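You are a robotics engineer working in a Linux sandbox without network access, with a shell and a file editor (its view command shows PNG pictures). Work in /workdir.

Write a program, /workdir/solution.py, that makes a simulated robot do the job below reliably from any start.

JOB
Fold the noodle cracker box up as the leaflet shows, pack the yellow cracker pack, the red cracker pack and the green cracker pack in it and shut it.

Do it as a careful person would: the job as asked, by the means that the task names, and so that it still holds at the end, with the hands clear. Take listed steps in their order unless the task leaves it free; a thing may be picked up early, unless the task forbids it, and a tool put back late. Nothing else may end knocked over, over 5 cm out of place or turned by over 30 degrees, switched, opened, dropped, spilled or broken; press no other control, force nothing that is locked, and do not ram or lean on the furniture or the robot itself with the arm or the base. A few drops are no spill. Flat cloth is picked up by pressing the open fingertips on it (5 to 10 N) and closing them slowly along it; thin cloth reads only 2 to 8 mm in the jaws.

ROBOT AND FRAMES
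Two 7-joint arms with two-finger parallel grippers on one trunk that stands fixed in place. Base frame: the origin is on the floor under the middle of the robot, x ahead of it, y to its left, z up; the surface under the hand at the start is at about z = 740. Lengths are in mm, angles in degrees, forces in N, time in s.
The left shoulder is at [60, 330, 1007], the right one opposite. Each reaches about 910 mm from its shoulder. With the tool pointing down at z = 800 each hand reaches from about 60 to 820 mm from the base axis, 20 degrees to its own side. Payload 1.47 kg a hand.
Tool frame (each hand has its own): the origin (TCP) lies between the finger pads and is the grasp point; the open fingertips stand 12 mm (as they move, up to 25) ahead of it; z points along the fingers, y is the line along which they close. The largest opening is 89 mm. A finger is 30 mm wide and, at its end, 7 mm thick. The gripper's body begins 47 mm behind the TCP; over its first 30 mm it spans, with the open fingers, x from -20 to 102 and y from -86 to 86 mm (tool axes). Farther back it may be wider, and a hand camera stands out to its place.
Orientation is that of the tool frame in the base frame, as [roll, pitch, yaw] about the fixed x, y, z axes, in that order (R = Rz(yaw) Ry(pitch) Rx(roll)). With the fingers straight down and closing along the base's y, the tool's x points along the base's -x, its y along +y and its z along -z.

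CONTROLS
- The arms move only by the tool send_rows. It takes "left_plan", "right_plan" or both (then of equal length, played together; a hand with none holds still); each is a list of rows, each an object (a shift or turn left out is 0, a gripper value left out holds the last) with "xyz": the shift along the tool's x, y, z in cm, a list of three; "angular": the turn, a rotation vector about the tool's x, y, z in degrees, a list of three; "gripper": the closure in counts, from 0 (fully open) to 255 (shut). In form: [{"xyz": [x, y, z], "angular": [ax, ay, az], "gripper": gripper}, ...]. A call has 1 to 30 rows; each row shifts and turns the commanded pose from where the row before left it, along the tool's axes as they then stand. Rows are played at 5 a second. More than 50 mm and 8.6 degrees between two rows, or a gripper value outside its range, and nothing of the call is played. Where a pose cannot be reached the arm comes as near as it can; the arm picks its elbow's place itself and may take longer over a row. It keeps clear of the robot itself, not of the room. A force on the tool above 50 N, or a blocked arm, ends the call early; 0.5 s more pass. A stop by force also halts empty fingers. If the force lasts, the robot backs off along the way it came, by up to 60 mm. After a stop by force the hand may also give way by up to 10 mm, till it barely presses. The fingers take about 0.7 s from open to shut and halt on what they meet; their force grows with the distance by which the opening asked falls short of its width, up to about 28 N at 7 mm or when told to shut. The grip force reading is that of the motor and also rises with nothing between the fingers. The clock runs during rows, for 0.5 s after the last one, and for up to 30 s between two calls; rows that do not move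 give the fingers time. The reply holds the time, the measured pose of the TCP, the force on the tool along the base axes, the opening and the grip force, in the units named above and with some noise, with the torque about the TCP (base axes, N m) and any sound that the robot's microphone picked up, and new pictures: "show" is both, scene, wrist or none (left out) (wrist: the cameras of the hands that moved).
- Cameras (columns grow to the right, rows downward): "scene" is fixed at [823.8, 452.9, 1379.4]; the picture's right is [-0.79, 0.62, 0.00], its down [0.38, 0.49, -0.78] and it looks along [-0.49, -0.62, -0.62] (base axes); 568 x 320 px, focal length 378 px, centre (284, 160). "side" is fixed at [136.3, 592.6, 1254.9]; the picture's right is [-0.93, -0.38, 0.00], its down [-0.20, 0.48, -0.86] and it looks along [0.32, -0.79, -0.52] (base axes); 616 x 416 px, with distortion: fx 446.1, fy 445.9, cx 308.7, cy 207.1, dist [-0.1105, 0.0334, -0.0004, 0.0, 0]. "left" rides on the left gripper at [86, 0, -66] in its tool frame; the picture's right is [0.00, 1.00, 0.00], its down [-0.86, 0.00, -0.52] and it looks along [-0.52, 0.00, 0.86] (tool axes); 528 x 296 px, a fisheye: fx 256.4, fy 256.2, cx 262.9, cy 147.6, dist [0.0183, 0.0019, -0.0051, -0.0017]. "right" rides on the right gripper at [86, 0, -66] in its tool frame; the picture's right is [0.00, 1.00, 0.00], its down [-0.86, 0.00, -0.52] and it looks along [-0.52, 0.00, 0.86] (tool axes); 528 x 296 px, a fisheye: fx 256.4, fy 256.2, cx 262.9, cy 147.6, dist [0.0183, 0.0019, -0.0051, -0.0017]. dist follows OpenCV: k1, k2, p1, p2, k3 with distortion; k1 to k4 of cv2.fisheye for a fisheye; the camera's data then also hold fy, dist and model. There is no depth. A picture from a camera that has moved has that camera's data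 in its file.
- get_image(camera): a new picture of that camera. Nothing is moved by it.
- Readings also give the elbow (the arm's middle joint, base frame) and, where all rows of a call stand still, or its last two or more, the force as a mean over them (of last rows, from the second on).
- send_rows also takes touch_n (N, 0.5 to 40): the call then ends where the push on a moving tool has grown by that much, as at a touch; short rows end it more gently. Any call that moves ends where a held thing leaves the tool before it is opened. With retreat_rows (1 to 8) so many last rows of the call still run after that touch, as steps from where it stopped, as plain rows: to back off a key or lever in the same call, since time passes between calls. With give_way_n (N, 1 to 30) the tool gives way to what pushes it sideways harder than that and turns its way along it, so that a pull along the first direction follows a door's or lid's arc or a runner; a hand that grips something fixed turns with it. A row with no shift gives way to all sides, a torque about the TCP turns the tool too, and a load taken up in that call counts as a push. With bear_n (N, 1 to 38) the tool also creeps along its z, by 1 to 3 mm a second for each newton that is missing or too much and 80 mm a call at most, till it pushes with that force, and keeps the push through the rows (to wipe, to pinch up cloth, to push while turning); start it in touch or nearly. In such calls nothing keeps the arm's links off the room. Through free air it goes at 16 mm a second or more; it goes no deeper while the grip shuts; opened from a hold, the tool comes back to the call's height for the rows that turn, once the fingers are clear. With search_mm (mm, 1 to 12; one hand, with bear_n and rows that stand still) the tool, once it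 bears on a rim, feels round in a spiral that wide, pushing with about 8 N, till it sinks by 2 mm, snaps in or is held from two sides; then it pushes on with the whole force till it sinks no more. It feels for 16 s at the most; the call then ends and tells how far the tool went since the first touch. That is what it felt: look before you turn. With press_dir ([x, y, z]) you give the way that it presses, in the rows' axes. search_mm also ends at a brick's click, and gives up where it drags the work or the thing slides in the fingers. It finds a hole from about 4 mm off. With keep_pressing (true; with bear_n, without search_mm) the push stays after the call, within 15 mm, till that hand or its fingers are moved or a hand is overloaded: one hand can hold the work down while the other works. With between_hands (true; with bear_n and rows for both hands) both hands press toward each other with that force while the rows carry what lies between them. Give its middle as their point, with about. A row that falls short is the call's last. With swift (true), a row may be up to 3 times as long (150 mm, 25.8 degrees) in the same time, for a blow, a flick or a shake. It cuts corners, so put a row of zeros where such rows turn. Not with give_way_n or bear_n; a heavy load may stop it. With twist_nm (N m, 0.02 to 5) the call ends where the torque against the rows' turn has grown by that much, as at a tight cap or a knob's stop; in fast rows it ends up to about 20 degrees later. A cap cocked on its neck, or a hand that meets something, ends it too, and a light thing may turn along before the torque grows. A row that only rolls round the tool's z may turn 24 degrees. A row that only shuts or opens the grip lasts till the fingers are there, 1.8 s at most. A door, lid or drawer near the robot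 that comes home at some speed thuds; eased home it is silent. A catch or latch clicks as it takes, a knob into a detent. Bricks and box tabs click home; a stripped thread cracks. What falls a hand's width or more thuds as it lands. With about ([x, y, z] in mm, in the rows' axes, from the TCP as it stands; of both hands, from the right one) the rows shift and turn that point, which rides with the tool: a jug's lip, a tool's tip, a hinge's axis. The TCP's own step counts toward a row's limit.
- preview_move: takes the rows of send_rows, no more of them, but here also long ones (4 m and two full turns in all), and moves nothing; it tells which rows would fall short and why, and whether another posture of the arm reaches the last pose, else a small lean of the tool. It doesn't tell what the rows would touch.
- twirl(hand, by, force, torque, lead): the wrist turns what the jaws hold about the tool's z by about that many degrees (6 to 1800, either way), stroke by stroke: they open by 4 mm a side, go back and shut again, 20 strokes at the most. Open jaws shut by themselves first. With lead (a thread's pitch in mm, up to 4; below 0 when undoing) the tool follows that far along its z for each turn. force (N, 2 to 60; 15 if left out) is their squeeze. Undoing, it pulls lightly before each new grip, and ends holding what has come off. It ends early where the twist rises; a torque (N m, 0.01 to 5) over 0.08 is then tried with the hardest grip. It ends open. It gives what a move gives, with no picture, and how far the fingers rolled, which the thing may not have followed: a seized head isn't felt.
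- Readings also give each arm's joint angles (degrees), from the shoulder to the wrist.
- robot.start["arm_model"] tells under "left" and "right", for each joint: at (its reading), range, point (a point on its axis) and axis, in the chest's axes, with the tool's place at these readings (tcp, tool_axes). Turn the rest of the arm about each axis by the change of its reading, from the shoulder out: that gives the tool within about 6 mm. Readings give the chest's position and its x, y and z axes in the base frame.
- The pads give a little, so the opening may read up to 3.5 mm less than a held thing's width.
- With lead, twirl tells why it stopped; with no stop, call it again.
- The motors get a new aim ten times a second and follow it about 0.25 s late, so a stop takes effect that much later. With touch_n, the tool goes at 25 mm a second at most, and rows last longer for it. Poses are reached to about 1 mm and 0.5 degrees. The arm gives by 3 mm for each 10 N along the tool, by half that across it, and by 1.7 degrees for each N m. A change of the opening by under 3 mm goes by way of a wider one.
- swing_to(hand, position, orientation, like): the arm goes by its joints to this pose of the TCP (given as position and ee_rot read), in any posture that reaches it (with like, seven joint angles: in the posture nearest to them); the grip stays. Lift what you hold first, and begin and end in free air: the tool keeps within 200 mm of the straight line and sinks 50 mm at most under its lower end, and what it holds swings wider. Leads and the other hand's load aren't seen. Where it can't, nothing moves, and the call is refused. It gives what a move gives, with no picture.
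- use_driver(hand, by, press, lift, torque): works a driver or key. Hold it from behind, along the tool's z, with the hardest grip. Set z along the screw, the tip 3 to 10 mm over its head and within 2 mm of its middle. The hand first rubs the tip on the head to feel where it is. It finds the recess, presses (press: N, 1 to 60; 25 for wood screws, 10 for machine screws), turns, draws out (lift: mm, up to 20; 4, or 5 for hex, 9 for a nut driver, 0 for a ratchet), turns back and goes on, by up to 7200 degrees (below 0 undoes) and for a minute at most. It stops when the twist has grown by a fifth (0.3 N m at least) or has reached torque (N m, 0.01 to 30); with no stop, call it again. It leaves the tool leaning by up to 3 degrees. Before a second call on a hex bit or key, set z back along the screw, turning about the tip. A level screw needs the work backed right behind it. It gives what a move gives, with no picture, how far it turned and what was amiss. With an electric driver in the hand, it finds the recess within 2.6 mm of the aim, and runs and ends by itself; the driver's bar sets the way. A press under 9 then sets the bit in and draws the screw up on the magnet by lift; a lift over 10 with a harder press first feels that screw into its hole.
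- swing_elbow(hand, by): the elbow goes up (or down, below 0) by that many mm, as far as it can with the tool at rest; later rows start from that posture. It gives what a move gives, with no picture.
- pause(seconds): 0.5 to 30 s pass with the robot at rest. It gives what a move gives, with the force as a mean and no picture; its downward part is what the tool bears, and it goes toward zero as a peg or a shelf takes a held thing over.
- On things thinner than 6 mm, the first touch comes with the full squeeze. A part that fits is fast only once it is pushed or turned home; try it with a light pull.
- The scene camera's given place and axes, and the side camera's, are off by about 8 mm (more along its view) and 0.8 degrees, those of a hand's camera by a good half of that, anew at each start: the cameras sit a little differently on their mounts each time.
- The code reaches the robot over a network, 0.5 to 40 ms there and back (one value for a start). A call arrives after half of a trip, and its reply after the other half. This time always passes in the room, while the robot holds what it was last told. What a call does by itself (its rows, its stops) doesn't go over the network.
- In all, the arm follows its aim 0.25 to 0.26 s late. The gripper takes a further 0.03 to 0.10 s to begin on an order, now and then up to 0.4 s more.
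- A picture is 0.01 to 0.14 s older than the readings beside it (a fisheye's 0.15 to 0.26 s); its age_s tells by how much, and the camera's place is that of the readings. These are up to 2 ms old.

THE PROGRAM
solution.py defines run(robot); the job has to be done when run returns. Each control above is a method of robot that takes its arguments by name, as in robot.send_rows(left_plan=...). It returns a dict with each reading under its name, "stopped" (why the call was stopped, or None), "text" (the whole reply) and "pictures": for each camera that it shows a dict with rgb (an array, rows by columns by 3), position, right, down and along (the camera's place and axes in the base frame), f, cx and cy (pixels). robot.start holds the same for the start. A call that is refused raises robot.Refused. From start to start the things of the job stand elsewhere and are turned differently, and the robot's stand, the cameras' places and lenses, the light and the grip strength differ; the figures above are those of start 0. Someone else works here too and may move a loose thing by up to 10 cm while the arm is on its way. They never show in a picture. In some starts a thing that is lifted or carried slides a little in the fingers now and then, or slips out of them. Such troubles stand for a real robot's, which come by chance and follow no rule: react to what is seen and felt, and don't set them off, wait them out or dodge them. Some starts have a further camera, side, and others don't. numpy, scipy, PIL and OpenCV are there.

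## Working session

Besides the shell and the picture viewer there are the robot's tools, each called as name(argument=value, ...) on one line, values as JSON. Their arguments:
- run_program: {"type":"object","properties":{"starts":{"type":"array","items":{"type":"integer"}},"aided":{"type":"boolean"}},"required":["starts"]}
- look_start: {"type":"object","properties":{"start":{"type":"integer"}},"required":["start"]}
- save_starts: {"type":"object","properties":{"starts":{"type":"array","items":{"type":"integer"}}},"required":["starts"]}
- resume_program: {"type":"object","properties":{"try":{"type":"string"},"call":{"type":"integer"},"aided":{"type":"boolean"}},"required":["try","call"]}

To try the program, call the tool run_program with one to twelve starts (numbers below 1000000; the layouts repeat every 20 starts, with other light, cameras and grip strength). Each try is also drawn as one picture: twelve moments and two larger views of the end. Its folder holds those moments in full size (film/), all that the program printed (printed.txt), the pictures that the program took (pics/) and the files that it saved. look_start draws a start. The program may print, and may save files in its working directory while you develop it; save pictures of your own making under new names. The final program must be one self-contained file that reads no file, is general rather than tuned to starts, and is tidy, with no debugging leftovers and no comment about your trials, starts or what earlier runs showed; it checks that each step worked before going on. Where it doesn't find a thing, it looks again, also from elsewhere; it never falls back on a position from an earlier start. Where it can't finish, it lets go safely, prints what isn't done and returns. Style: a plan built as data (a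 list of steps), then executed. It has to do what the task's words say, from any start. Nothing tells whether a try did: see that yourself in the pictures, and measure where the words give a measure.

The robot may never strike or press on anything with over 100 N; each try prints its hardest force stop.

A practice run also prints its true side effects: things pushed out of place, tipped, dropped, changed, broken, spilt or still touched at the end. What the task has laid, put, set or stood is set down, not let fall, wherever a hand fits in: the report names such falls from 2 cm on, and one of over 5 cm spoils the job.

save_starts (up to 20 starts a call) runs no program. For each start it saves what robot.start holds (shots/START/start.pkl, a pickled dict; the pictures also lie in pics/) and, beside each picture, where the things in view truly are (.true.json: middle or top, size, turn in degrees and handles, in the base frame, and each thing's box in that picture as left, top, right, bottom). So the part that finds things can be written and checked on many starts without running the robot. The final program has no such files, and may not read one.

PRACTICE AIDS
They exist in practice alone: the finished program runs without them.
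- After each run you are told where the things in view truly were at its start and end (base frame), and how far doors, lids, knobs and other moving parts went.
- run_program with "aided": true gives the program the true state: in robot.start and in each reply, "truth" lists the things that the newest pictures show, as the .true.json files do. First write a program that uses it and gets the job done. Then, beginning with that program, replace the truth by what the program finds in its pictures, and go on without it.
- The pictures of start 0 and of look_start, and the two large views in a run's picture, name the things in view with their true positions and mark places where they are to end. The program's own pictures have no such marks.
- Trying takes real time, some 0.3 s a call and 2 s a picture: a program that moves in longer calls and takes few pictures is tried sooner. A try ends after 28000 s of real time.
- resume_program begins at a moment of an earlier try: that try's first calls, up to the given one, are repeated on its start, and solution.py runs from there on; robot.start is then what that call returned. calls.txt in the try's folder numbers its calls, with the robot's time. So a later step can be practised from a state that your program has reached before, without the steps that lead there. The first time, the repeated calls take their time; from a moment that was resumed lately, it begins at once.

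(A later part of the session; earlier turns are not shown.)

```bash
cd /workdir && wc -l src/*.py dev/*.py && cat mk.sh
```

```text
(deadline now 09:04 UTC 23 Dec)
flap 172+4s -> rest 100; wing 159+3s -> 93. reverse bending >14deg loses set. 033 call 340 = wings 93/97 + flap 100, flat. Pushing the lid corner with virgin BW folds LID only (BW 16). -> raise BW by pinching the near wing.
wing pinch raise works (e21; BW rest 36). box shoots away if unbraced at phi=65 -> L must press on front wall's top corner all the way. 036 call 360 = BW creased, R behind lid, L pinching
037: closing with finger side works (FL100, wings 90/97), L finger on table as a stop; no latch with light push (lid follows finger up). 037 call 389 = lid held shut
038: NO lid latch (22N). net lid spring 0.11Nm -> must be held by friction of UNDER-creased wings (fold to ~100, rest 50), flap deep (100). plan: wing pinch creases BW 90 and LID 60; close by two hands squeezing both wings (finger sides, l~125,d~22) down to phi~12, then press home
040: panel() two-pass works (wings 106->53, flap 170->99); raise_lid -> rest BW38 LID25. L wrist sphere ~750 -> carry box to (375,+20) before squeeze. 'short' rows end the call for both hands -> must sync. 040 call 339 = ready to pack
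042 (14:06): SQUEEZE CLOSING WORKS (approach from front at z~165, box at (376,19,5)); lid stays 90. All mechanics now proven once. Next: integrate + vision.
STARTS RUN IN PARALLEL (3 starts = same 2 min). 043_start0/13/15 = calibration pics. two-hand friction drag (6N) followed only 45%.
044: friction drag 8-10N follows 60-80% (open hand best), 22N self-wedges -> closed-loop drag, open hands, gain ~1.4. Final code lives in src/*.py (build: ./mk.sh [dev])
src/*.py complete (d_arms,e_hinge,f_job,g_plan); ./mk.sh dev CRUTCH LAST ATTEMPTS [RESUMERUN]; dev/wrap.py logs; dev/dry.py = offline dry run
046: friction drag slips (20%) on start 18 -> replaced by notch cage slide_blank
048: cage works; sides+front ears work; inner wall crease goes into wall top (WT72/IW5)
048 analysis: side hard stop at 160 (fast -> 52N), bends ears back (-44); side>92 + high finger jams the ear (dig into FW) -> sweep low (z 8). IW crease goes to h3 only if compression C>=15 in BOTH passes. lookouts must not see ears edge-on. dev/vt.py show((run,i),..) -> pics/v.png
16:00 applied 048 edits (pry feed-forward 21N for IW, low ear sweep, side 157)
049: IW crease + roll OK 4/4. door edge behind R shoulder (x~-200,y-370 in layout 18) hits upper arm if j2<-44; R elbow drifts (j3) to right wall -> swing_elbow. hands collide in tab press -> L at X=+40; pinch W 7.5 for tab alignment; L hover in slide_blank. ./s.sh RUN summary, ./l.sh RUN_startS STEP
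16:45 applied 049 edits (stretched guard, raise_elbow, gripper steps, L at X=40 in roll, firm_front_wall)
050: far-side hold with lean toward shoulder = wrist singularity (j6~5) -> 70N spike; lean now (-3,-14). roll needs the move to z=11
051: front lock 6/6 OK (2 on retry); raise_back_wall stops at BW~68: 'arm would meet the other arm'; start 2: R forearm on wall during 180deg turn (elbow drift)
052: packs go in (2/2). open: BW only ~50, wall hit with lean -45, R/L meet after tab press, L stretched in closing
    87 src/a_geom.py
   111 src/b_model.py
   301 src/c_vision.py
   238 src/d_arms.py
   119 src/e_hinge.py
   626 src/f_job.py
    57 src/g_plan.py
   170 dev/base.py
    21 dev/cam.py
    63 dev/dry.py
    20 dev/e1.py
    13 dev/e10.py
    15 dev/e11.py
     9 dev/e12.py
    16 dev/e13.py
    14 dev/e14.py
    22 dev/e15.py
     9 dev/e16.py
    11 dev/e17.py
    33 dev/e18.py
    17 dev/e19.py
    31 dev/e2.py
    20 dev/e20.py
    28 dev/e21.py
    20 dev/e22.py
     9 dev/e23.py
    16 dev/e24.py
    21 dev/e25.py
    23 dev/e26.py
     7 dev/e27.py
    18 dev/e28.py
    15 dev/e29.py
    16 dev/e3.py
    22 dev/e4.py
    33 dev/e5.py
    21 dev/e6.py
    16 dev/e7.py
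    15 dev/e8.py
    22 dev/e9.py
     8 dev/h.py
    11 dev/lay.py
    25 dev/maps.py
    14 dev/maps2.py
   234 dev/prims.py
     8 dev/sub.py
    17 dev/t1.py
    18 dev/t2.py
     7 dev/t3.py
    17 dev/t4.py
     9 dev/t5.py
     5 dev/t6.py
    13 dev/view.py
    28 dev/vt.py
   120 dev/wrap.py
  2859 total
#!/bin/bash
# ./mk.sh            final build;   ./mk.sh dev CRUTCH LAST ATTEMPTS [RESUME]
cd /workdir; python3 - "$@" <<'P'
import sys,glob
s='\n'.join(open(f).read().rstrip('\n')+'\n' for f in sorted(glob.glob('src/*.py')))
a=sys.argv[1:]
if a: s+=f"\nCRUTCH, LAST, ATTEMPTS, RESUME = {a[1]}, {a[2]}, {a[3]}, '{a[4] if len(a)>4 else ''}'\n"+open('dev/wrap.py').read()
open('solution.py','w').write(s); compile(s,'solution.py','exec'); print(len(s.splitlines()),'lines')
P
```

```bash
cd /workdir && cat src/a_geom.py src/b_model.py
```

```text
"""Fold a FEFCO 0426 box from its flat blank, pack three cracker packs and shut it.

Lengths are in mm, angles in degrees, forces in N.  Most places are given in
the box frame: origin under the middle of the floor panel, on the table; Y
toward the front wall, X toward the far side wall, Z up.
"""
import re
from collections import namedtuple

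import cv2
import numpy as np
from scipy.spatial.transform import Rotation


class Trouble(Exception):
    """A step did not work."""


# --------------------------------------------------------------- geometry

def vec(*values):
    return np.array(values, float)


X, Y, Z = np.eye(3)


def unit(v):
    return v / np.maximum(np.linalg.norm(v, axis=-1, keepdims=True), 1e-9)


def sin(a):
    return np.sin(np.radians(a))


def cos(a):
    return np.cos(np.radians(a))


def wrap(a, period=360):
    return (a + period / 2) % period - period / 2


def bearing(v):
    return np.degrees(np.arctan2(v[1], v[0]))


def turn(rotvec):
    return Rotation.from_rotvec(rotvec, degrees=True).as_matrix()


def rotvec(matrix):
    return Rotation.from_matrix(matrix).as_rotvec(degrees=True)


def ori(camera, lean=(0, 0)):
    """Fingers down, the hand's camera toward this azimuth, its body leaning this way."""
    return turn([-lean[1], lean[0], 0]) @ turn(Z * camera) @ np.diag([1., -1, -1])


def azimuth_and_lean(axes):
    """The inverse of ori."""
    up = -axes[:, 2]
    lean = unit(up[:2]) * np.degrees(np.arccos(min(up[2], 1)))
    return bearing(turn([-lean[1], lean[0], 0]).T @ axes[:, 0]), lean


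class Frame:
    """A place on the table with a heading."""

    def __init__(self, x, y, z, heading):
        self.origin, self.heading, self.axes = vec(x, y, z), heading, turn(Z * heading)

    def to_base(self, points):
        return self.origin + np.asarray(points, float) @ self.axes.T

    def from_base(self, points):
        return (np.asarray(points, float) - self.origin) @ self.axes

    def moved(self, dx, dy, dz, turned):
        return Frame(*(self.origin + (dx, dy, dz)), self.heading + turned)

    def gap(self, other):
        """How far a point of the box may lie from its place in the other frame."""
        turned = np.radians(abs(wrap(self.heading - other.heading)))
        return np.linalg.norm((self.origin - other.origin)[:2]) + 130 * turned


# --------------------------------------------------------------- the box

CARD = 3.0                      # thickness of the board
SIDE_X, FRONT_Y = 101.5, 86.5   # the floor's creases
WALL = 48.3                     # height of the sides, the front and the back wall
TOP_Y, INNER_Y = 134.8, 141.9   # the creases of the wall top
INNER = 46.3                    # height of the inner wall, without its tabs
EAR_Y = 83.3                    # the creases of the ears
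LID_X, LID_Y, FLAP_Y = 97.0, -134.8, -297.7
WING, FLAP = 40.4, 40.7
PACK = vec(125, 52, 20)
PACK_COLOURS = ('yellow', 'red', 'green')

Panel = namedtuple('Panel', 'parent crease out outline')


def strip(half_width, y0, y1):
    return [(-half_width, y0), (half_width, y0), (half_width, y1), (-half_width, y1)]


def make_panels():
    """Each panel of the flat blank: a point on its crease, the way out from it, its outline."""
    panels = {
        'floor': Panel(None, None, None, strip(SIDE_X, -FRONT_Y, FRONT_Y)),
        'front wall': Panel('floor', Y * FRONT_Y, Y, strip(SIDE_X, FRONT_Y, TOP_Y)),
        'wall top': Panel('front wall', Y * TOP_Y, Y, strip(98.8, TOP_Y, INNER_Y)),
        'inner wall': Panel('wall top', Y * INNER_Y, Y,
                            [(-98.8, INNER_Y), (98.8, INNER_Y),
                             (96.2, INNER_Y + INNER), (-96.2, INNER_Y + INNER)]),
        'back wall': Panel('floor', -Y * FRONT_Y, -Y, strip(SIDE_X, LID_Y, -FRONT_Y)),
        'lid': Panel('back wall', Y * LID_Y, -Y, strip(LID_X, FLAP_Y, LID_Y)),
        'flap': Panel('lid', Y * FLAP_Y, -Y,
                      [(-93, FLAP_Y), (93, FLAP_Y), (82, FLAP_Y - FLAP), (-82, FLAP_Y - FLAP)]),
    }
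    rim = SIDE_X + WALL
    wing = [(0, 6), (10.5, 9.5), (21, 18), (32.5, 33.5), (WING, 49.5), (WING, 142), (0, 157.3)]
    shapes = [
        ('side', 'floor', (SIDE_X, 0), (1, 0),
         [(SIDE_X, -EAR_Y), (rim, -EAR_Y), (rim, EAR_Y), (SIDE_X, EAR_Y)]),
        ('front ear', '{} side', (0, EAR_Y), (0, 1),
         [(105, EAR_Y), (rim, EAR_Y), (147, 126.5), (136.5, 143.2), (105, 143.2)]),
        ('back ear', '{} side', (0, -EAR_Y), (0, -1),
         [(105, -EAR_Y), (rim, -EAR_Y), (146.7, -122), (137.5, -139.3), (105, -139.3)]),
        ('wing', 'lid', (LID_X, 0), (1, 0), [(LID_X + d, LID_Y - s) for d, s in wing]),
    ]
    for which, sign in (('near', -1), ('far', 1)):
        for name, parent, crease, out, outline in shapes:
            panels[f'{which} {name}'] = Panel(
                parent.format(which), vec(sign * crease[0], crease[1], 0),
                vec(sign * out[0], out[1], 0), [(sign * x, y) for x, y in outline])
    return panels


PANELS = make_panels()


def place_panels(folds):
    """Where each panel's middle plane lies in the box frame, as axes and offset."""
    placed = {}
    for name, panel in PANELS.items():
        if panel.parent is None:
            placed[name] = np.eye(3), Z * CARD / 2
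        else:
            axes, offset = placed[panel.parent]
            fold = turn(np.cross(panel.out, Z) * folds[name])
            placed[name] = axes @ fold, offset + axes @ (panel.crease - fold @ panel.crease)
    return placed


def borders(name):
    """The straight borders of a panel: start, end and outward normal."""
    corners = np.array([(x, y, 0.) for x, y in PANELS[name].outline])
    starts, ends = corners, np.roll(corners, -1, axis=0)
    normals = unit(np.cross(ends - starts, Z))
    normals *= np.sign(np.sum(normals * (starts - corners.mean(0)), axis=1))[:, None]
    return starts, ends, normals


BORDERS = {name: borders(name) for name in PANELS}


def sample_borders(spacing=6):
    """Points along all borders: panel number, place, outward normal, whether it is a cut edge."""
    rows = []
    for number, name in enumerate(PANELS):
        creases = [p for n, p in PANELS.items() if p.parent and name in (n, p.parent)]
        for start, end, normal in zip(*BORDERS[name]):
            cut = not any(abs(normal @ p.out) > 0.999 and abs((start - p.crease) @ p.out) < 0.1
                          for p in creases)
            count = max(1, int(np.linalg.norm(end - start) / spacing))
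            rows += [(number, start + (end - start) * (i + 0.5) / count, normal, cut)
                     for i in range(count)]
    return [np.array(column) for column in zip(*rows)]


EDGE_PANEL, EDGE_POINT, EDGE_NORMAL, EDGE_CUT = sample_borders()


def board_depth(placed, eye, points):
    """How far along each ray from the eye through a point the board is first met (1: at it)."""
    nearest = np.full(len(points), np.inf)
    for name, (axes, offset) in placed.items():
        start, rays = (eye - offset) @ axes, (points - eye) @ axes
        depth = -start[2] / np.where(abs(rays[:, 2]) < 1e-9, 1e-9, rays[:, 2])
        corners, _, normals = BORDERS[name]
        outside = (start + rays * depth[:, None]) @ normals.T - np.sum(corners * normals, axis=1)
        hit = (outside.max(axis=1) <= 0) & (depth > 0)
        nearest = np.where(hit, np.minimum(nearest, depth), nearest)
    return nearest
```

```bash
cd /workdir && cat src/c_vision.py
```

```text
# --------------------------------------------------------------- seeing

class View:
    """A hand camera's picture; mount is the error of the camera's place (shift, turn), if known."""

    def __init__(self, hand, picture, blobs, mount):
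        self.hand, self.picture, self.blobs = hand, picture, blobs
        self.rgb = np.asarray(picture['rgb'], np.float32)
        self.green = cv2.GaussianBlur(self.rgb[..., 1], (0, 0), 0.7)
        self.calibrated = mount is not None
        self.set_mount(mount if self.calibrated else np.zeros(6))

    def set_mount(self, mount):
        axes = np.array([self.picture[key] for key in ('right', 'down', 'along')], float).T
        self.eye = np.asarray(self.picture['position'], float) + axes @ mount[:3]
        self.axes = axes @ turn(mount[3:])

    def project(self, points):
        p = self.picture
        local = (points - self.eye) @ self.axes
        radius = np.hypot(local[..., 0], local[..., 1]) + 1e-9
        angle = np.arctan2(radius, local[..., 2])
        bent = angle * (1 + sum(k * angle ** (2 * i + 2) for i, k in enumerate(p['dist'])))
        scale = np.where(angle < 1.35, bent, 10) / radius
        return local[..., :2] * scale[..., None] * (p['f'], p['fy']) + (p['cx'], p['cy'])

    def shows(self, points):
        """Which points lie in the picture and are not hidden by a hand."""
        pixels = self.project(points)
        height, width = self.green.shape
        seen = np.all((pixels > 5) & (pixels < (width - 6, height - 6)), axis=-1)
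        seen &= np.linalg.norm(pixels - (width / 2, height / 2), axis=-1) < 0.51 * width
        rays = points - self.eye
        length = np.linalg.norm(rays, axis=-1)
        for centre, radius in self.blobs:
            along = np.clip(rays @ (centre - self.eye) / length, 0, length)
            nearest = self.eye + rays * (along / length)[..., None]
            seen &= np.linalg.norm(nearest - centre, axis=-1) > radius
        return seen

    @staticmethod
    def read(image, pixels):
        pixels = pixels.astype(np.float32)
        return cv2.remap(image, pixels[..., 0], pixels[..., 1], cv2.INTER_LINEAR,
                         borderMode=cv2.BORDER_REPLICATE)

    def from_above(self, image, middle, reach, cell):
        """The image laid on the level plane through middle, and where it is valid."""
        steps = np.arange(-reach, reach + cell / 2, cell)
        points = middle + steps[None, :, None] * X + steps[:, None, None] * Y
        return self.read(image, self.project(points)), self.shows(points)

    def find_steps(self, image, pixels, normals, reach):
        """Along each normal, the offset and the contrast of the best step from high to low."""
        offsets = np.arange(-reach - 2, reach + 2.1, 0.5)
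        values = self.read(image, pixels[:, None] + normals[:, None] * offsets[None, :, None])
        drop = values[:, :-4] - values[:, 4:]
        offsets = offsets[2:-2]
        peak = (drop[:, 1:-1] >= drop[:, :-2]) & (drop[:, 1:-1] > drop[:, 2:])
        contrast = drop[:, 1:-1] / (values[:, 1:-5] + 10)
        score = np.where(peak, contrast, 0) * np.exp(-0.5 * (offsets[1:-1] / (reach + 1)) ** 2)
        rows, best = np.arange(len(pixels)), score.argmax(axis=1)
        before, at, after = (drop[rows, best + i] for i in range(3))
        fine = 0.25 * (before - after) / np.minimum(before - 2 * at + after, -1e-6)
        found = np.where(peak[rows, best], contrast[rows, best], 0)
        return offsets[best + 1] + np.clip(fine, -0.25, 0.25), found


def solve(residuals, spread, rounds=3):
    """Robust least squares about zero; spread tells how far each unknown may be off."""
    values = np.zeros(len(spread))
    for _ in range(rounds):
        errors, scale = residuals(values)
        slopes = np.array([(residuals(values + step)[0] - errors) / 0.01
                           for step in np.eye(len(values)) * 0.01]).T
        weights = 0.3 / (1 + (errors / scale) ** 2) ** 2
        normal = slopes.T @ (slopes * weights[:, None]) + np.diag(1 / spread ** 2)
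        values = values - np.linalg.solve(normal, slopes.T @ (errors * weights) + values / spread ** 2)
    return values, np.sqrt(np.diag(np.linalg.inv(normal)))


def on_panels(placed, numbers, points):
    axes, offsets = (np.array(column)[numbers] for column in zip(*placed.values()))
    return np.einsum('nij,nj->ni', axes, points) + offsets


def visible_edges(view, frame, folds):
    """The borders at which this view should pass from pale board to something dark.

    Gives each one's panel, its place on that panel, its pixel and the outward normal there.
    """
    placed, eye = place_panels(folds), frame.from_base(view.eye)
    axes = np.array([a for a, _ in placed.values()])[EDGE_PANEL]
    middle = on_panels(placed, EDGE_PANEL, EDGE_POINT)
    distance = np.linalg.norm(eye - middle, axis=1)
    to_eye = np.einsum('nji,nj->ni', axes, unit(eye - middle))
    across = unit(np.cross(np.cross(Z, EDGE_NORMAL), to_eye))
    slant = np.sum(across * EDGE_NORMAL, axis=1)
    across *= np.sign(slant)[:, None]
    face = Z * np.sign(to_eye[:, 2:])
    local = EDGE_POINT + np.where(EDGE_CUT[:, None], face, across) * CARD / 2
    points = on_panels(placed, EDGE_PANEL, local)
    pixel_size = distance / view.picture['f']
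    outward = np.einsum('nij,nj->ni', axes, across) * pixel_size[:, None]
    in_front = 1 - 12 / distance
    beyond = board_depth(placed, eye, points + 3 * outward)
    before = board_depth(placed, eye, points - 2.5 * outward)
    band = -np.sum(across * face, axis=1) * CARD / pixel_size
    usable = np.isinf(beyond) | (EDGE_CUT & (band > 1.3) & (beyond > in_front))
    usable &= np.isfinite(before) & (before > in_front)
    usable &= ~EDGE_CUT | (abs(slant) > 0.2)
    usable &= view.shows(frame.to_base(points))
    pixels = view.project(frame.to_base(points[usable]))
    tangents = np.einsum('nij,nj->ni', axes, np.cross(Z, EDGE_NORMAL))[usable]
    along = unit(view.project(frame.to_base(points[usable] + tangents)) - pixels)
    normals = along[:, ::-1] * (1, -1)
    out = view.project(frame.to_base((points + outward)[usable])) - pixels
    normals *= np.sign(np.sum(normals * out, axis=1))[:, None]
    return EDGE_PANEL[usable], local[usable], pixels, normals


Fit = namedtuple('Fit', 'frame folds doubt share count')


def fit_box(views, frame, folds, free=(), mounts=None, reaches=(12, 7, 4, 2.5, 2.5)):
    """Fit the box's place, the folds named in free and, if given, the cameras' mounts."""
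    folds, free = dict(folds), list(free)
    hands = sorted({view.hand for view in views}) if mounts else []
    spread = np.r_[30, 30, 8, [15] * len(free), [4, 4, 4, 0.5, 0.5, 0.5] * len(hands)]
    known = 3 + len(free)

    def changed(values):
        for view in views if hands else ():
            first = known + 6 * hands.index(view.hand)
            view.set_mount(mounts[view.hand] + values[first:first + 6])
        return (frame.moved(*values[:2], 0, values[2]),
                {**folds, **{name: folds[name] + v for name, v in zip(free, values[3:])}})

    changed(np.zeros(len(spread)))
    for reach in reaches:
        matches, count = [], 0
        for view in views:
            panels, local, pixels, normals = visible_edges(view, frame, folds)
            if len(panels):
                offsets, contrast = view.find_steps(view.green, pixels, normals, reach)
                good = contrast > 0.12
                targets = pixels + normals * offsets[:, None]
                matches.append((view, panels[good], local[good], targets[good], normals[good]))
                count += len(panels)
        if sum(len(match[1]) for match in matches) < 20:
            return Fit(frame, folds, np.full(known, np.inf), 0, count)

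        def residuals(values):
            new_frame, new_folds = changed(values)
            placed = place_panels(new_folds)
            errors = [np.sum((view.project(new_frame.to_base(on_panels(placed, panels, local)))
                              - targets) * normals, axis=1)
                      for view, panels, local, targets, normals in matches]
            return np.concatenate(errors), 0.6 * reach

        values, doubt = solve(residuals, spread)
        share = np.sum(abs(residuals(values)[0]) < 1.2) / count
        frame, folds = changed(values)
        for i, hand in enumerate(hands):
            mounts[hand] = mounts[hand] + values[known + 6 * i:known + 6 * i + 6]
    return Fit(frame, folds, doubt[:known], share, count)


def slopes_of(image, blur):
    image = cv2.GaussianBlur(image, (0, 0), blur)
    return cv2.Sobel(image, cv2.CV_32F, 1, 0) / 8, cv2.Sobel(image, cv2.CV_32F, 0, 1) / 8


def search_box(view, frame, folds, reach, headings):
    """The likeliest place of the box within reach of frame, by its outline on the table."""
    cell, half = 4, 360
    plane = frame.origin + Z * CARD
    image, valid = view.from_above(np.log(view.green + 10), plane, reach + half, cell)
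    gx, gy = slopes_of(image, 1)
    gain = cv2.erode(valid.astype(np.float32), np.ones((5, 5))) / (np.hypot(gx, gy) + 0.08)
    gx, gy = gx * gain, gy * gain
    placed, best = place_panels(folds), (-np.inf, frame)
    for heading in headings:
        turned = frame.moved(0, 0, 0, heading)
        shape = np.zeros((2 * half // cell + 1,) * 2, np.float32)
        for name, (axes, offset) in placed.items():
            rays = turned.to_base(BORDERS[name][0] @ axes.T + offset) - view.eye
            shadow = view.eye + rays * ((plane[2] - view.eye[2]) / np.minimum(rays[:, 2:], -20))
            cv2.fillConvexPoly(shape, np.int32(np.round((shadow - plane + half)[:, :2] / cell)), 1)
        sx, sy = slopes_of(shape, 1.5)
        score = (cv2.matchTemplate(gx, sx, cv2.TM_CCORR) + cv2.matchTemplate(gy, sy, cv2.TM_CCORR))
        _, top, _, (column, row) = cv2.minMaxLoc(score)
        if top > best[0]:
            best = top, turned.moved(column * cell - reach, row * cell - reach, 0, 0)
    return best[1]


def scan_fold(view, frame, folds, name, angles):
    """The angle of one fold at which the box's borders best lie on steps in the picture."""
    def support(angle):
        panels, _, pixels, normals = visible_edges(view, frame, {**folds, name: angle})
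        if not len(panels):
            return 0
        offsets, contrast = view.find_steps(view.green, pixels, normals, 3)
        return np.sum(np.where(contrast > 0.12, 1 - (offsets / 3.5) ** 2, -0.7))

    return max(sorted(angles, key=lambda angle: abs(angle - folds[name])), key=support)


def measure_box(view, frame, folds, loose, unsure):
    """Fit the box near frame, or wherever it has gone, with its loose folds.

    The folds named in unsure may have any angle.
    """
    def fit_from(start):
        fit = fit_box([view], start, folds, loose, None if view.calibrated else {view.hand: np.zeros(6)})
        if not unsure or not fit.share:
            return fit
        found = fit.folds
        for name in unsure:
            angles = range(-60 if 'ear' in name else 0, 93 if name == 'front wall' else 125, 4)
            found[name] = scan_fold(view, fit.frame, found, name, angles)
        return fit_box([view], fit.frame, found, loose, reaches=(5, 3, 2.5))

    fit = fit_from(frame)
    if fit.share < 0.6:
        other = fit_from(search_box(view, frame, folds, 140, range(-42, 43, 6)))
        fit = max(fit, other, key=lambda f: f.share)
    return fit


def tint(view, colour):
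    """How strongly each pixel has a pack's colour: above 0 on the pack, below 0 on wood and board."""
    red, green, blue = cv2.split(cv2.GaussianBlur(view.rgb, (0, 0), 0.7))
    excess, neutral = {
        'yellow': (np.minimum(green, np.minimum(3 * green - 1.5 * red, 4 * red - 3.3 * green)) - blue, 0.12),
        'red': (red - 1.5 * np.maximum(green, blue) + 0.5 * blue, 0.14),
        'green': (green - np.maximum(red, 0.8 * blue), 0.01),
    }[colour]
    return np.clip((excess / (red + green + blue + 20) - neutral) * 1000, -70, 200)


def fit_pack(view, colour, frame):
    """Fit a pack that lies flat to its outline; gives its place and the share that fits."""
    image, share = tint(view, colour), 0
    for reach in (7, 4, 2.5, 2.5):
        eye, points, outs = frame.from_base(view.eye), [], []
        for out, half, along, length in ((X, PACK[0] / 2, Y, PACK[1]), (Y, PACK[1] / 2, X, PACK[0])):
            for sign in (1, -1):
                height = 0 if sign * eye @ out > half else PACK[2]
                for s in np.linspace(-0.42, 0.42, 16):
                    points.append(sign * half * out + s * length * along + height * Z)
                    outs.append(sign * out)
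        seen = view.shows(frame.to_base(points))
        if seen.sum() < 22:
            return frame, 0
        points, outs = np.array(points)[seen], np.array(outs)[seen]
        pixels = view.project(frame.to_base(points))
        normals = unit(view.project(frame.to_base(points + np.cross(outs, Z))) - pixels)[:, ::-1] * (1, -1)
        normals *= np.sign(np.sum(normals * (view.project(frame.to_base(points + outs)) - pixels),
                                  axis=1))[:, None]
        offsets, contrast = view.find_steps(image + 170, pixels, normals, reach)
        targets = pixels + normals * np.where(contrast > 0.08, offsets, 50)[:, None]

        def residuals(values):
            moved = frame.moved(*values[:2], 0, values[2]).to_base(points + outs * values[3])
            return np.sum((view.project(moved) - targets) * normals, axis=1), 0.7 * reach

        values, _ = solve(residuals, vec(20, 20, 10, 1))
        share = np.mean(abs(residuals(values)[0]) < 1.8)
        frame = frame.moved(*values[:2], 0, values[2])
    return frame, share


def find_pack(view, colour, middle, reach):
    """The place of a pack that lies within reach of middle, or None."""
    cell, half = 3, 78
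    image, valid = view.from_above(tint(view, colour), middle + Z * PACK[2] * 0.6, reach + half, cell)
    image = np.clip(cv2.dilate(image, np.ones((2, 2))), 0, 50) / 50 * valid.astype(np.float32)
    steps, headings, scores = np.arange(-half, half + 1, cell), range(0, 180, 6), []
    for heading in headings:
        along = abs(steps[None] * cos(heading) + steps[:, None] * sin(heading))
        across = abs(steps[:, None] * cos(heading) - steps[None] * sin(heading))
        outside = np.maximum(along - PACK[0] / 2, across - PACK[1] / 2)
        tray = (outside < 0) & (np.hypot(along - 36, across) > 20)
        ring = (outside > 5) & (outside < 14)
        shape = np.float32(tray / tray.sum() - ring / ring.sum())
        scores.append(cv2.matchTemplate(image, shape, cv2.TM_CCORR))
    score, best = np.max(scores, axis=0), np.argmax(scores, axis=0)
    for _ in range(4):
        _, top, _, (column, row) = cv2.minMaxLoc(score)
        if top < 0.25:
            break
        place = middle + (column * cell - reach, row * cell - reach, 0)
        frame, share = fit_pack(view, colour, Frame(*place, headings[best[row, column]]))
        if share > 0.75:
            return frame
        cv2.circle(score, (column, row), 15, 0, -1)
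    return None
```

```bash
cd /workdir && cat src/d_arms.py src/e_hinge.py
```

```text
# --------------------------------------------------------------- the arms

HANDS = ('left', 'right')
OTHER = {'left': 'right', 'right': 'left'}
SHOULDER = {'left': vec(60, 330, 0), 'right': vec(60, -330, 0)}
TABLE = 740

Pose = namedtuple('Pose', 'tip axes width')     # tip: midway between the fingertips


def down(x, y, z, camera, width=0, lean=(0, 0)):
    return Pose(vec(x, y, z), ori(camera, lean), width)


def shifted(pose, shift):
    return pose._replace(tip=pose.tip + shift)


def at_height(pose, height):
    return pose._replace(tip=vec(*pose.tip[:2], height))


def pad_pose(point, axes, width, facing):
    """The pose in which the finger whose pad faces this way ends at the point."""
    across = axes[:, 1] * np.sign(axes[:, 1] @ facing)
    return Pose(point + across * width / 2, axes, width)


def finger_length(width):
    """How far the fingertips stand ahead of the TCP."""
    return np.sqrt(55 ** 2 - (width / 2 - 8.5) ** 2) - 29.8


def tcp(pose):
    return pose.tip - pose.axes[:, 2] * finger_length(pose.width)


def outward(hand, pose):
    """The bearing of the wrist from the shoulder; the camera cannot turn through its opposite."""
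    return bearing(pose.tip - pose.axes[:, 2] * 270 - SHOULDER[hand])


def coordinates(hand, pose):
    """A pose as numbers between which the hand can go straight."""
    camera, lean = azimuth_and_lean(pose.axes)
    middle = outward(hand, pose)
    return np.r_[pose.tip, middle + wrap(camera - middle), pose.width, lean]


def stretched(hand, pose):
    """The pose, leaned where a raised hand would swing the upper arm out behind the shoulder."""
    least = np.interp(pose.tip[2] - TABLE, (45, 60, 100, 180, 240), (212, 228, 260, 290, 300))
    wrist = (pose.tip - pose.axes[:, 2] * 270 - SHOULDER[hand]) * (1, 1, 0)
    lean = np.degrees(max(least - np.linalg.norm(wrist), 0) / 270)
    return pose._replace(axes=turn(np.cross(Z, unit(wrist)) * lean) @ pose.axes)


def rows_at_once(goals):
    """How many rows to send in one call; long turns in the air are split, as they swing the elbows."""
    spins = np.cumsum([max(abs(rotvec(a[hand].axes.T @ b[hand].axes)[2]) * (b[hand].tip[2] > TABLE + 90)
                           for hand in b) for a, b in zip(goals, goals[1:])])
    return min(30, len(spins), int(np.searchsorted(spins, 60)) + 1)


def rows_through(poses, asked):
    """Rows from pose to pose, and the opening last asked for.

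    The opening changes in steps, since a small change would go by way of a wider one.
    """
    rows = []
    for before, after in zip(poses, poses[1:]):
        rows.append({'xyz': (before.axes.T @ (tcp(after) - tcp(before)) / 10).tolist(),
                     'angular': rotvec(before.axes.T @ after.axes).tolist()})
        if abs(after.width - asked) > 3.2 and not 0.01 < abs(after.width - poses[-1].width) <= 3.2:
            asked = after.width
            rows[-1]['gripper'] = int(np.clip(round((88.7 - asked) / 0.348), 0, 255))
    return rows, asked


class Arms:
    """Moves the hands.  It takes and gives poses and forces in its frame, which is the box's."""

    def __init__(self, robot):
        self.robot, self.reply, self.heard = robot, robot.start, ''
        self.frame = Frame(0, 0, TABLE, 0)
        self.aim = {hand: self.measured(hand, self.width(hand)) for hand in HANDS}
        self.asked = dict.fromkeys(HANDS, np.inf)

    def call(self, control, **arguments):
        try:
            self.reply = getattr(self.robot, control)(**arguments)
        except self.robot.Refused as refusal:
            raise Trouble(f'the robot refused a move: {refusal}') from None
        self.heard += self.reply.get('heard') or ''

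    def to_base(self, pose):
        return Pose(self.frame.to_base(pose.tip), self.frame.axes @ pose.axes, pose.width)

    def from_base(self, pose):
        return Pose(self.frame.from_base(pose.tip), self.frame.axes.T @ pose.axes, pose.width)

    def width(self, hand):
        return self.reply[f'{hand}_grip_width']

    def measured(self, hand, width):
        axes = Rotation.from_euler('xyz', self.reply[f'{hand}_ee_rot'], degrees=True).as_matrix()
        return Pose(self.reply[f'{hand}_position'] + axes[:, 2] * finger_length(width), axes, width)

    def actual(self, hand):
        return self.from_base(self.measured(hand, self.width(hand)))

    def aimed(self, hand):
        return self.from_base(self.aim[hand])

    def force(self, hand):
        return self.reply.get(f'{hand}_mean force', self.reply[f'{hand}_wrist_force']) @ self.frame.axes

    def pressing(self, hand):
        return f'{hand}_still pressing with' in self.reply

    def resync(self, *hands):
        """Take the measured pose as the one from which the next rows start."""
        for hand in hands:
            self.aim[hand] = self.measured(hand, self.aim[hand].width)

    def subdivide(self, goals, step, sweep):
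        last, poses = self.aim, []
        for goal in goals:
            ends = {hand: (coordinates(hand, last[hand]), coordinates(hand, goal[hand])) for hand in goal}
            rows = max(max(np.linalg.norm(b[:3] - a[:3]) / step,
                           (abs(b[3] - a[3]) + np.linalg.norm(b[5:] - a[5:])) / sweep)
                       for a, b in ends.values())
            count = max(1, int(np.ceil(rows - 1e-3)))
            for part in np.arange(1, count + 1) / count:
                between = {hand: a + (b - a) * part for hand, (a, b) in ends.items()}
                poses.append({hand: down(*c[:5], c[5:]) for hand, c in between.items()})
            last = goal
        return poses

    def move(self, ways, step=40, sweep=8, settle=0, touch=None, carrying=False):
        """Take each hand through its poses, all in step; False if a touch ended the move."""
        goals = [dict(zip(ways, map(self.to_base, poses))) for poses in zip(*ways.values())]
        goals += goals[-1:] * settle
        for _ in range(20):
            for _ in range(2):
                goals = self.subdivide([{hand: stretched(hand, goal[hand]) for hand in ways}
                                        for goal in goals], step, sweep)
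            plans, count = {}, rows_at_once([self.aim] + goals)
            for hand in ways:
                plans[f'{hand}_plan'], self.asked[hand] = rows_through(
                    [self.aim[hand]] + [goal[hand] for goal in goals[:count]], self.asked[hand])
            self.call('send_rows', **plans, **({'touch_n': touch} if touch else {}))
            stop = self.reply['stopped'] or ''
            row = re.search(r'row (\d+)', stop)
            played = min(int(row.group(1)), count) if row else count
            self.aim.update(goals[played - 1])
            short = any('out of reach' in key for key in self.reply)
            if stop or short:
                self.resync(*ways)
                self.asked.update(dict.fromkeys(ways, np.inf))
            if 'as was asked' in stop:
                return False
            if short or stop and (carrying or 'held thing' not in stop):
                raise Trouble(stop or 'a pose is out of reach')
            for hand in ways:
                self.raise_elbow(hand)
            goals = goals[played - bool(stop):]
            if not goals:
                return True
        raise Trouble('a move does not come to its end')

    def go(self, hand, *poses, **options):
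        return self.move({hand: poses}, **options)

    def reach(self, hand, *poses, **options):
        """Go through free air, and correct what the last pose is off by."""
        self.go(hand, *poses, settle=1, **options)
        self.resync(hand)
        self.go(hand, poses[-1])

    def rise(self, hand, height):
        pose = self.aimed(hand)
        if pose.tip[2] < height - 5:
            self.go(hand, at_height(pose, height))
            self.resync(hand)

    def travel(self, hand, goal, height, settle=0):
        """Rise to this height, cross over, and come down at the goal."""
        self.rise(hand, height)
        over = [at_height(goal, height)] if goal.tip[2] < height else []
        self.go(hand, *over, goal, settle=settle)
        self.resync(hand)

    def grip(self, hand, width, settle=2):
        self.go(hand, self.aimed(hand)._replace(width=width), settle=settle)

    def swing(self, hand, pose, joints):
        self.grip(hand, pose.width, settle=0)
        pose = self.to_base(pose)
        angles = Rotation.from_matrix(pose.axes).as_euler('xyz', degrees=True)
        self.call('swing_to', hand=hand, position=tcp(pose).tolist(), orientation=angles.tolist(),
                  like=joints)
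        self.resync(hand)

    def raise_elbow(self, hand):
        """Bring an elbow that has drifted sideways back over its arm, away from the walls."""
        across = outward(hand, self.aim[hand]) + 90 * np.sign(SHOULDER[hand][1])
        aside = (self.reply[f'{hand}_elbow'] - SHOULDER[hand]) @ vec(cos(across), sin(across), 0)
        if self.aim[hand].tip[2] > TABLE + 90 and not -130 < aside < 60:
            self.call('swing_elbow', hand=hand, by=300)

    def keep_pressing(self, hand, force):
        """Press straight down and stay so; the arm is drawn in by what the load bends it out."""
        pose = self.aim[hand]
        inward = -unit((pose.tip - SHOULDER[hand]) * (1, 1, 0))
        draw = {'xyz': (pose.axes.T @ inward * force * 0.0028).tolist()}
        self.call('send_rows', **{f'{hand}_plan': [{}] * 2 + [draw] * 5 + [{}] * 3},
                  bear_n=force, keep_pressing=True, press_dir=(-pose.axes[2]).tolist())
        self.resync(hand)

    def pause(self, seconds):
        if seconds:
            self.call('pause', seconds=seconds)

    def view(self, hand, mount):
        """A picture from this hand's camera, with balls that cover what the hands hide."""
        picture = self.robot.get_image(camera=hand)['pictures'][hand]
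        blobs = []
        for which in HANDS:
            pose = self.measured(which, self.width(which))
            balls = [((0, sign * (pose.width / 2 + y), -z), radius) for sign in (1, -1)
                     for y, z, radius in ((4, 8, 18), (8, 28, 22), (12, 55, 28))]
            balls.append(((0, 0, -98), 45))
            if which != hand:
                balls += [((86, 0, -103), 42), ((0, 0, -163), 65), ((0, 0, -243), 75), ((0, 0, -323), 90)]
            blobs += [(pose.tip + pose.axes @ centre, radius) for centre, radius in balls]
        return View(hand, picture, blobs, mount)

# --------------------------------------------------------------- lifting a flat panel

Hold = namedtuple('Hold', 'hand x y camera lean')
Lift = namedtuple('Lift', 'hold camera along length push overfold width seconds least')

FLOOR_HOLD = Hold('right', 15, -58, -90, (0, -12))

# Board springs back to about half of its fold, so each panel is folded well past its place.
# The wings alone are left springy: their push on the sides is what keeps the lid shut.
# The pushes on the edge are those at the start and the top of the first lift, and in the second;
# a hard push makes the inner wall fold at its own crease, not at that of the wall top.
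LIFTS = {
    'near side': Lift(Hold('left', 55, 68, 70, (10, 8)), -90, 33, WALL, (12, 12, 7), 157, 30, 5, 80),
    'far side': Lift(Hold('right', -50, -5, -90, (-3, -14)), 90, 33, WALL, (12, 12, 7), 157, 30, 5, 80),
    'inner wall': Lift(FLOOR_HOLD, 0, 0, INNER, (13, 21, 13), 150, 70, 1.5, 55),
    'far wing': Lift(Hold('left', -30, -175, 80, (0, 12)), -90, -205, WING, (15, 15, 7), 106, 40, 0, 42),
    'near wing': Lift(Hold('left', 30, -175, 80, (0, 12)), -90, -205, WING, (15, 15, 7), 106, 40, 0, 42),
    'flap': Lift(Hold('left', 0, -185, 80, (0, 12)), 0, 0, FLAP, (15, 15, 7), 172, 40, 4, 90),
}


class Hinge:
    """A crease that lies on the table, and the finger pad that folds the panel beyond it."""

    def __init__(self, arms, name):
        self.arms, self.lift, self.out = arms, LIFTS[name], PANELS[name].out
        self.hand, self.length = OTHER[self.lift.hold.hand], self.lift.length
        self.point = PANELS[name].crease + abs(np.cross(Z, self.out)) * self.lift.along

    def pose(self, reach, height, width=70):
        axes = ori(self.lift.camera, 4.5 * self.out[:2])
        return pad_pose(self.point + self.out * reach + Z * height, axes, width, -self.out)

    def pad(self):
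        """The reach and the height at which the end of the pad truly is."""
        pose = self.arms.actual(self.hand)
        end = pad_pose(pose.tip, pose.axes, pose.width, self.out).tip - self.point
        return end @ self.out, end[2]

    def push(self):
        return self.arms.force(self.hand) @ self.out

    def catch_edge(self, edge, height, force):
        """Push the pad against the panel's cut edge; gives the reach and the height aimed at."""
        arms, hand = self.arms, self.hand
        arms.reach(hand, self.pose(edge + 7, height + 25), self.pose(edge + 7, height + 2.7), step=25)
        arms.reach(hand, self.pose(edge + 5, height), step=3)
        sag = -0.25 * cos(outward(hand, arms.aim[hand]) - arms.frame.heading - bearing(self.out))
        reach, level = edge - 4, 2 * height - self.pad()[1] + 3 * sag
        for _ in range(5):
            arms.go(hand, self.pose(reach, level), step=3)
            if self.push() > force - 2:
                break
            more = min(4, (force - self.push()) / 1.8)
            reach, level = reach - more, level + sag * more + np.clip(height - self.pad()[1], 0, 0.8)
        return reach, level

    def pry(self):
        """Break the crease: the pad lifts the edge by friction; gives the angle it falls back to."""
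        length, reached = self.length, 0
        reach, level = self.catch_edge(length, 0.3, self.lift.push[0] + 1)
        bite, force = length - reach, self.push()
        for angles in ((3, 6), (10, 14, 18), (22, 26, 30), (35, 39, 44)):
            wanted = np.interp(angles[-1], (4, 24), self.lift.push[:2])
            more, way = np.clip((wanted - force) / 1.3, -2, 5), []
            for t in angles:
                bite += more / len(angles)
                sunk = max(bite - 4, 0) * 0.7 * sin(max(t - 14, 0))
                way.append(self.pose((length - bite) * cos(t), level + length * sin(t) - sunk))
            self.arms.go(self.hand, *way, step=5)
            if self.push() < 2.5:
                break
            reached = angles[-1]
            force = self.arms.force(self.hand) @ (self.out * cos(reached) + Z * sin(reached))
        self.arms.go(self.hand, self.pose(length - 6, 36), self.pose(length + 10, 36))
        return max(0, reached / 2 - 7)

    def stand_up(self, angle):
        """Push the panel upright from this angle, with the end of the pad well under its edge."""
        length, bite = self.length, 0
        edge, level = length * cos(angle), max(1.5, length * sin(angle) - 12)
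        if angle < 35:
            reach, level = self.catch_edge(edge + 2, level, self.lift.push[2])
            bite = (self.pad()[0] - reach) / cos(angle)
            self.point = self.point + self.out * np.clip(self.pad()[0] - edge, -8, 8)
        else:
            self.arms.reach(self.hand, self.pose(edge + 16, 75), self.pose(edge + 16, level), step=25)
        way = [self.pose((length - bite) * cos(t) + 1.5 * sin(t),
                         min(level + (length - 0.5 * bite) * (sin(t) - sin(angle)), length - 11))
               for t in (17, 25, 33, 42, 52, 63, 75, 88) if t > min(angle + 4, 80)]
        self.arms.go(self.hand, *way, step=6)
        if angle < 35 and self.push() < 2:
            raise Trouble('the panel slipped off the finger')

    def fold_over(self):
        """Press the upright panel over, keep it there, and let it come back."""
        arms, hand, lift = self.arms, self.hand, self.lift

        def on_face(t, deeper=0):
            radius = self.length - 9
            return self.pose(radius * cos(t) + 1.5 * sin(t),
                             1.5 + radius * sin(t) - 1.5 * cos(t) - deeper, lift.width)

        way = [on_face(t) for t in (110, 125, 140) if t < lift.overfold - 5]
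        if way:
            arms.go(hand, *way, step=6)
        arms.go(hand, on_face(lift.overfold), step=3 if way else 6)
        deeper = 0
        for _ in range(2 if lift.seconds else 0):
            lag = self.pad()[1] - 1.5 - (self.length - 9) * sin(lift.overfold) + 1.5 * cos(lift.overfold)
            if lag < 1 or arms.force(hand)[2] > 22:
                break
            deeper += min(lag, 5)
            arms.go(hand, on_face(lift.overfold, deeper), step=2)
        arms.pause(lift.seconds)
        height = self.length - 7
        arms.go(hand, *way[::-2], self.pose(0, height, 50), self.pose(30, height, 60),
                self.pose(35, 75, 60), step=15)
```

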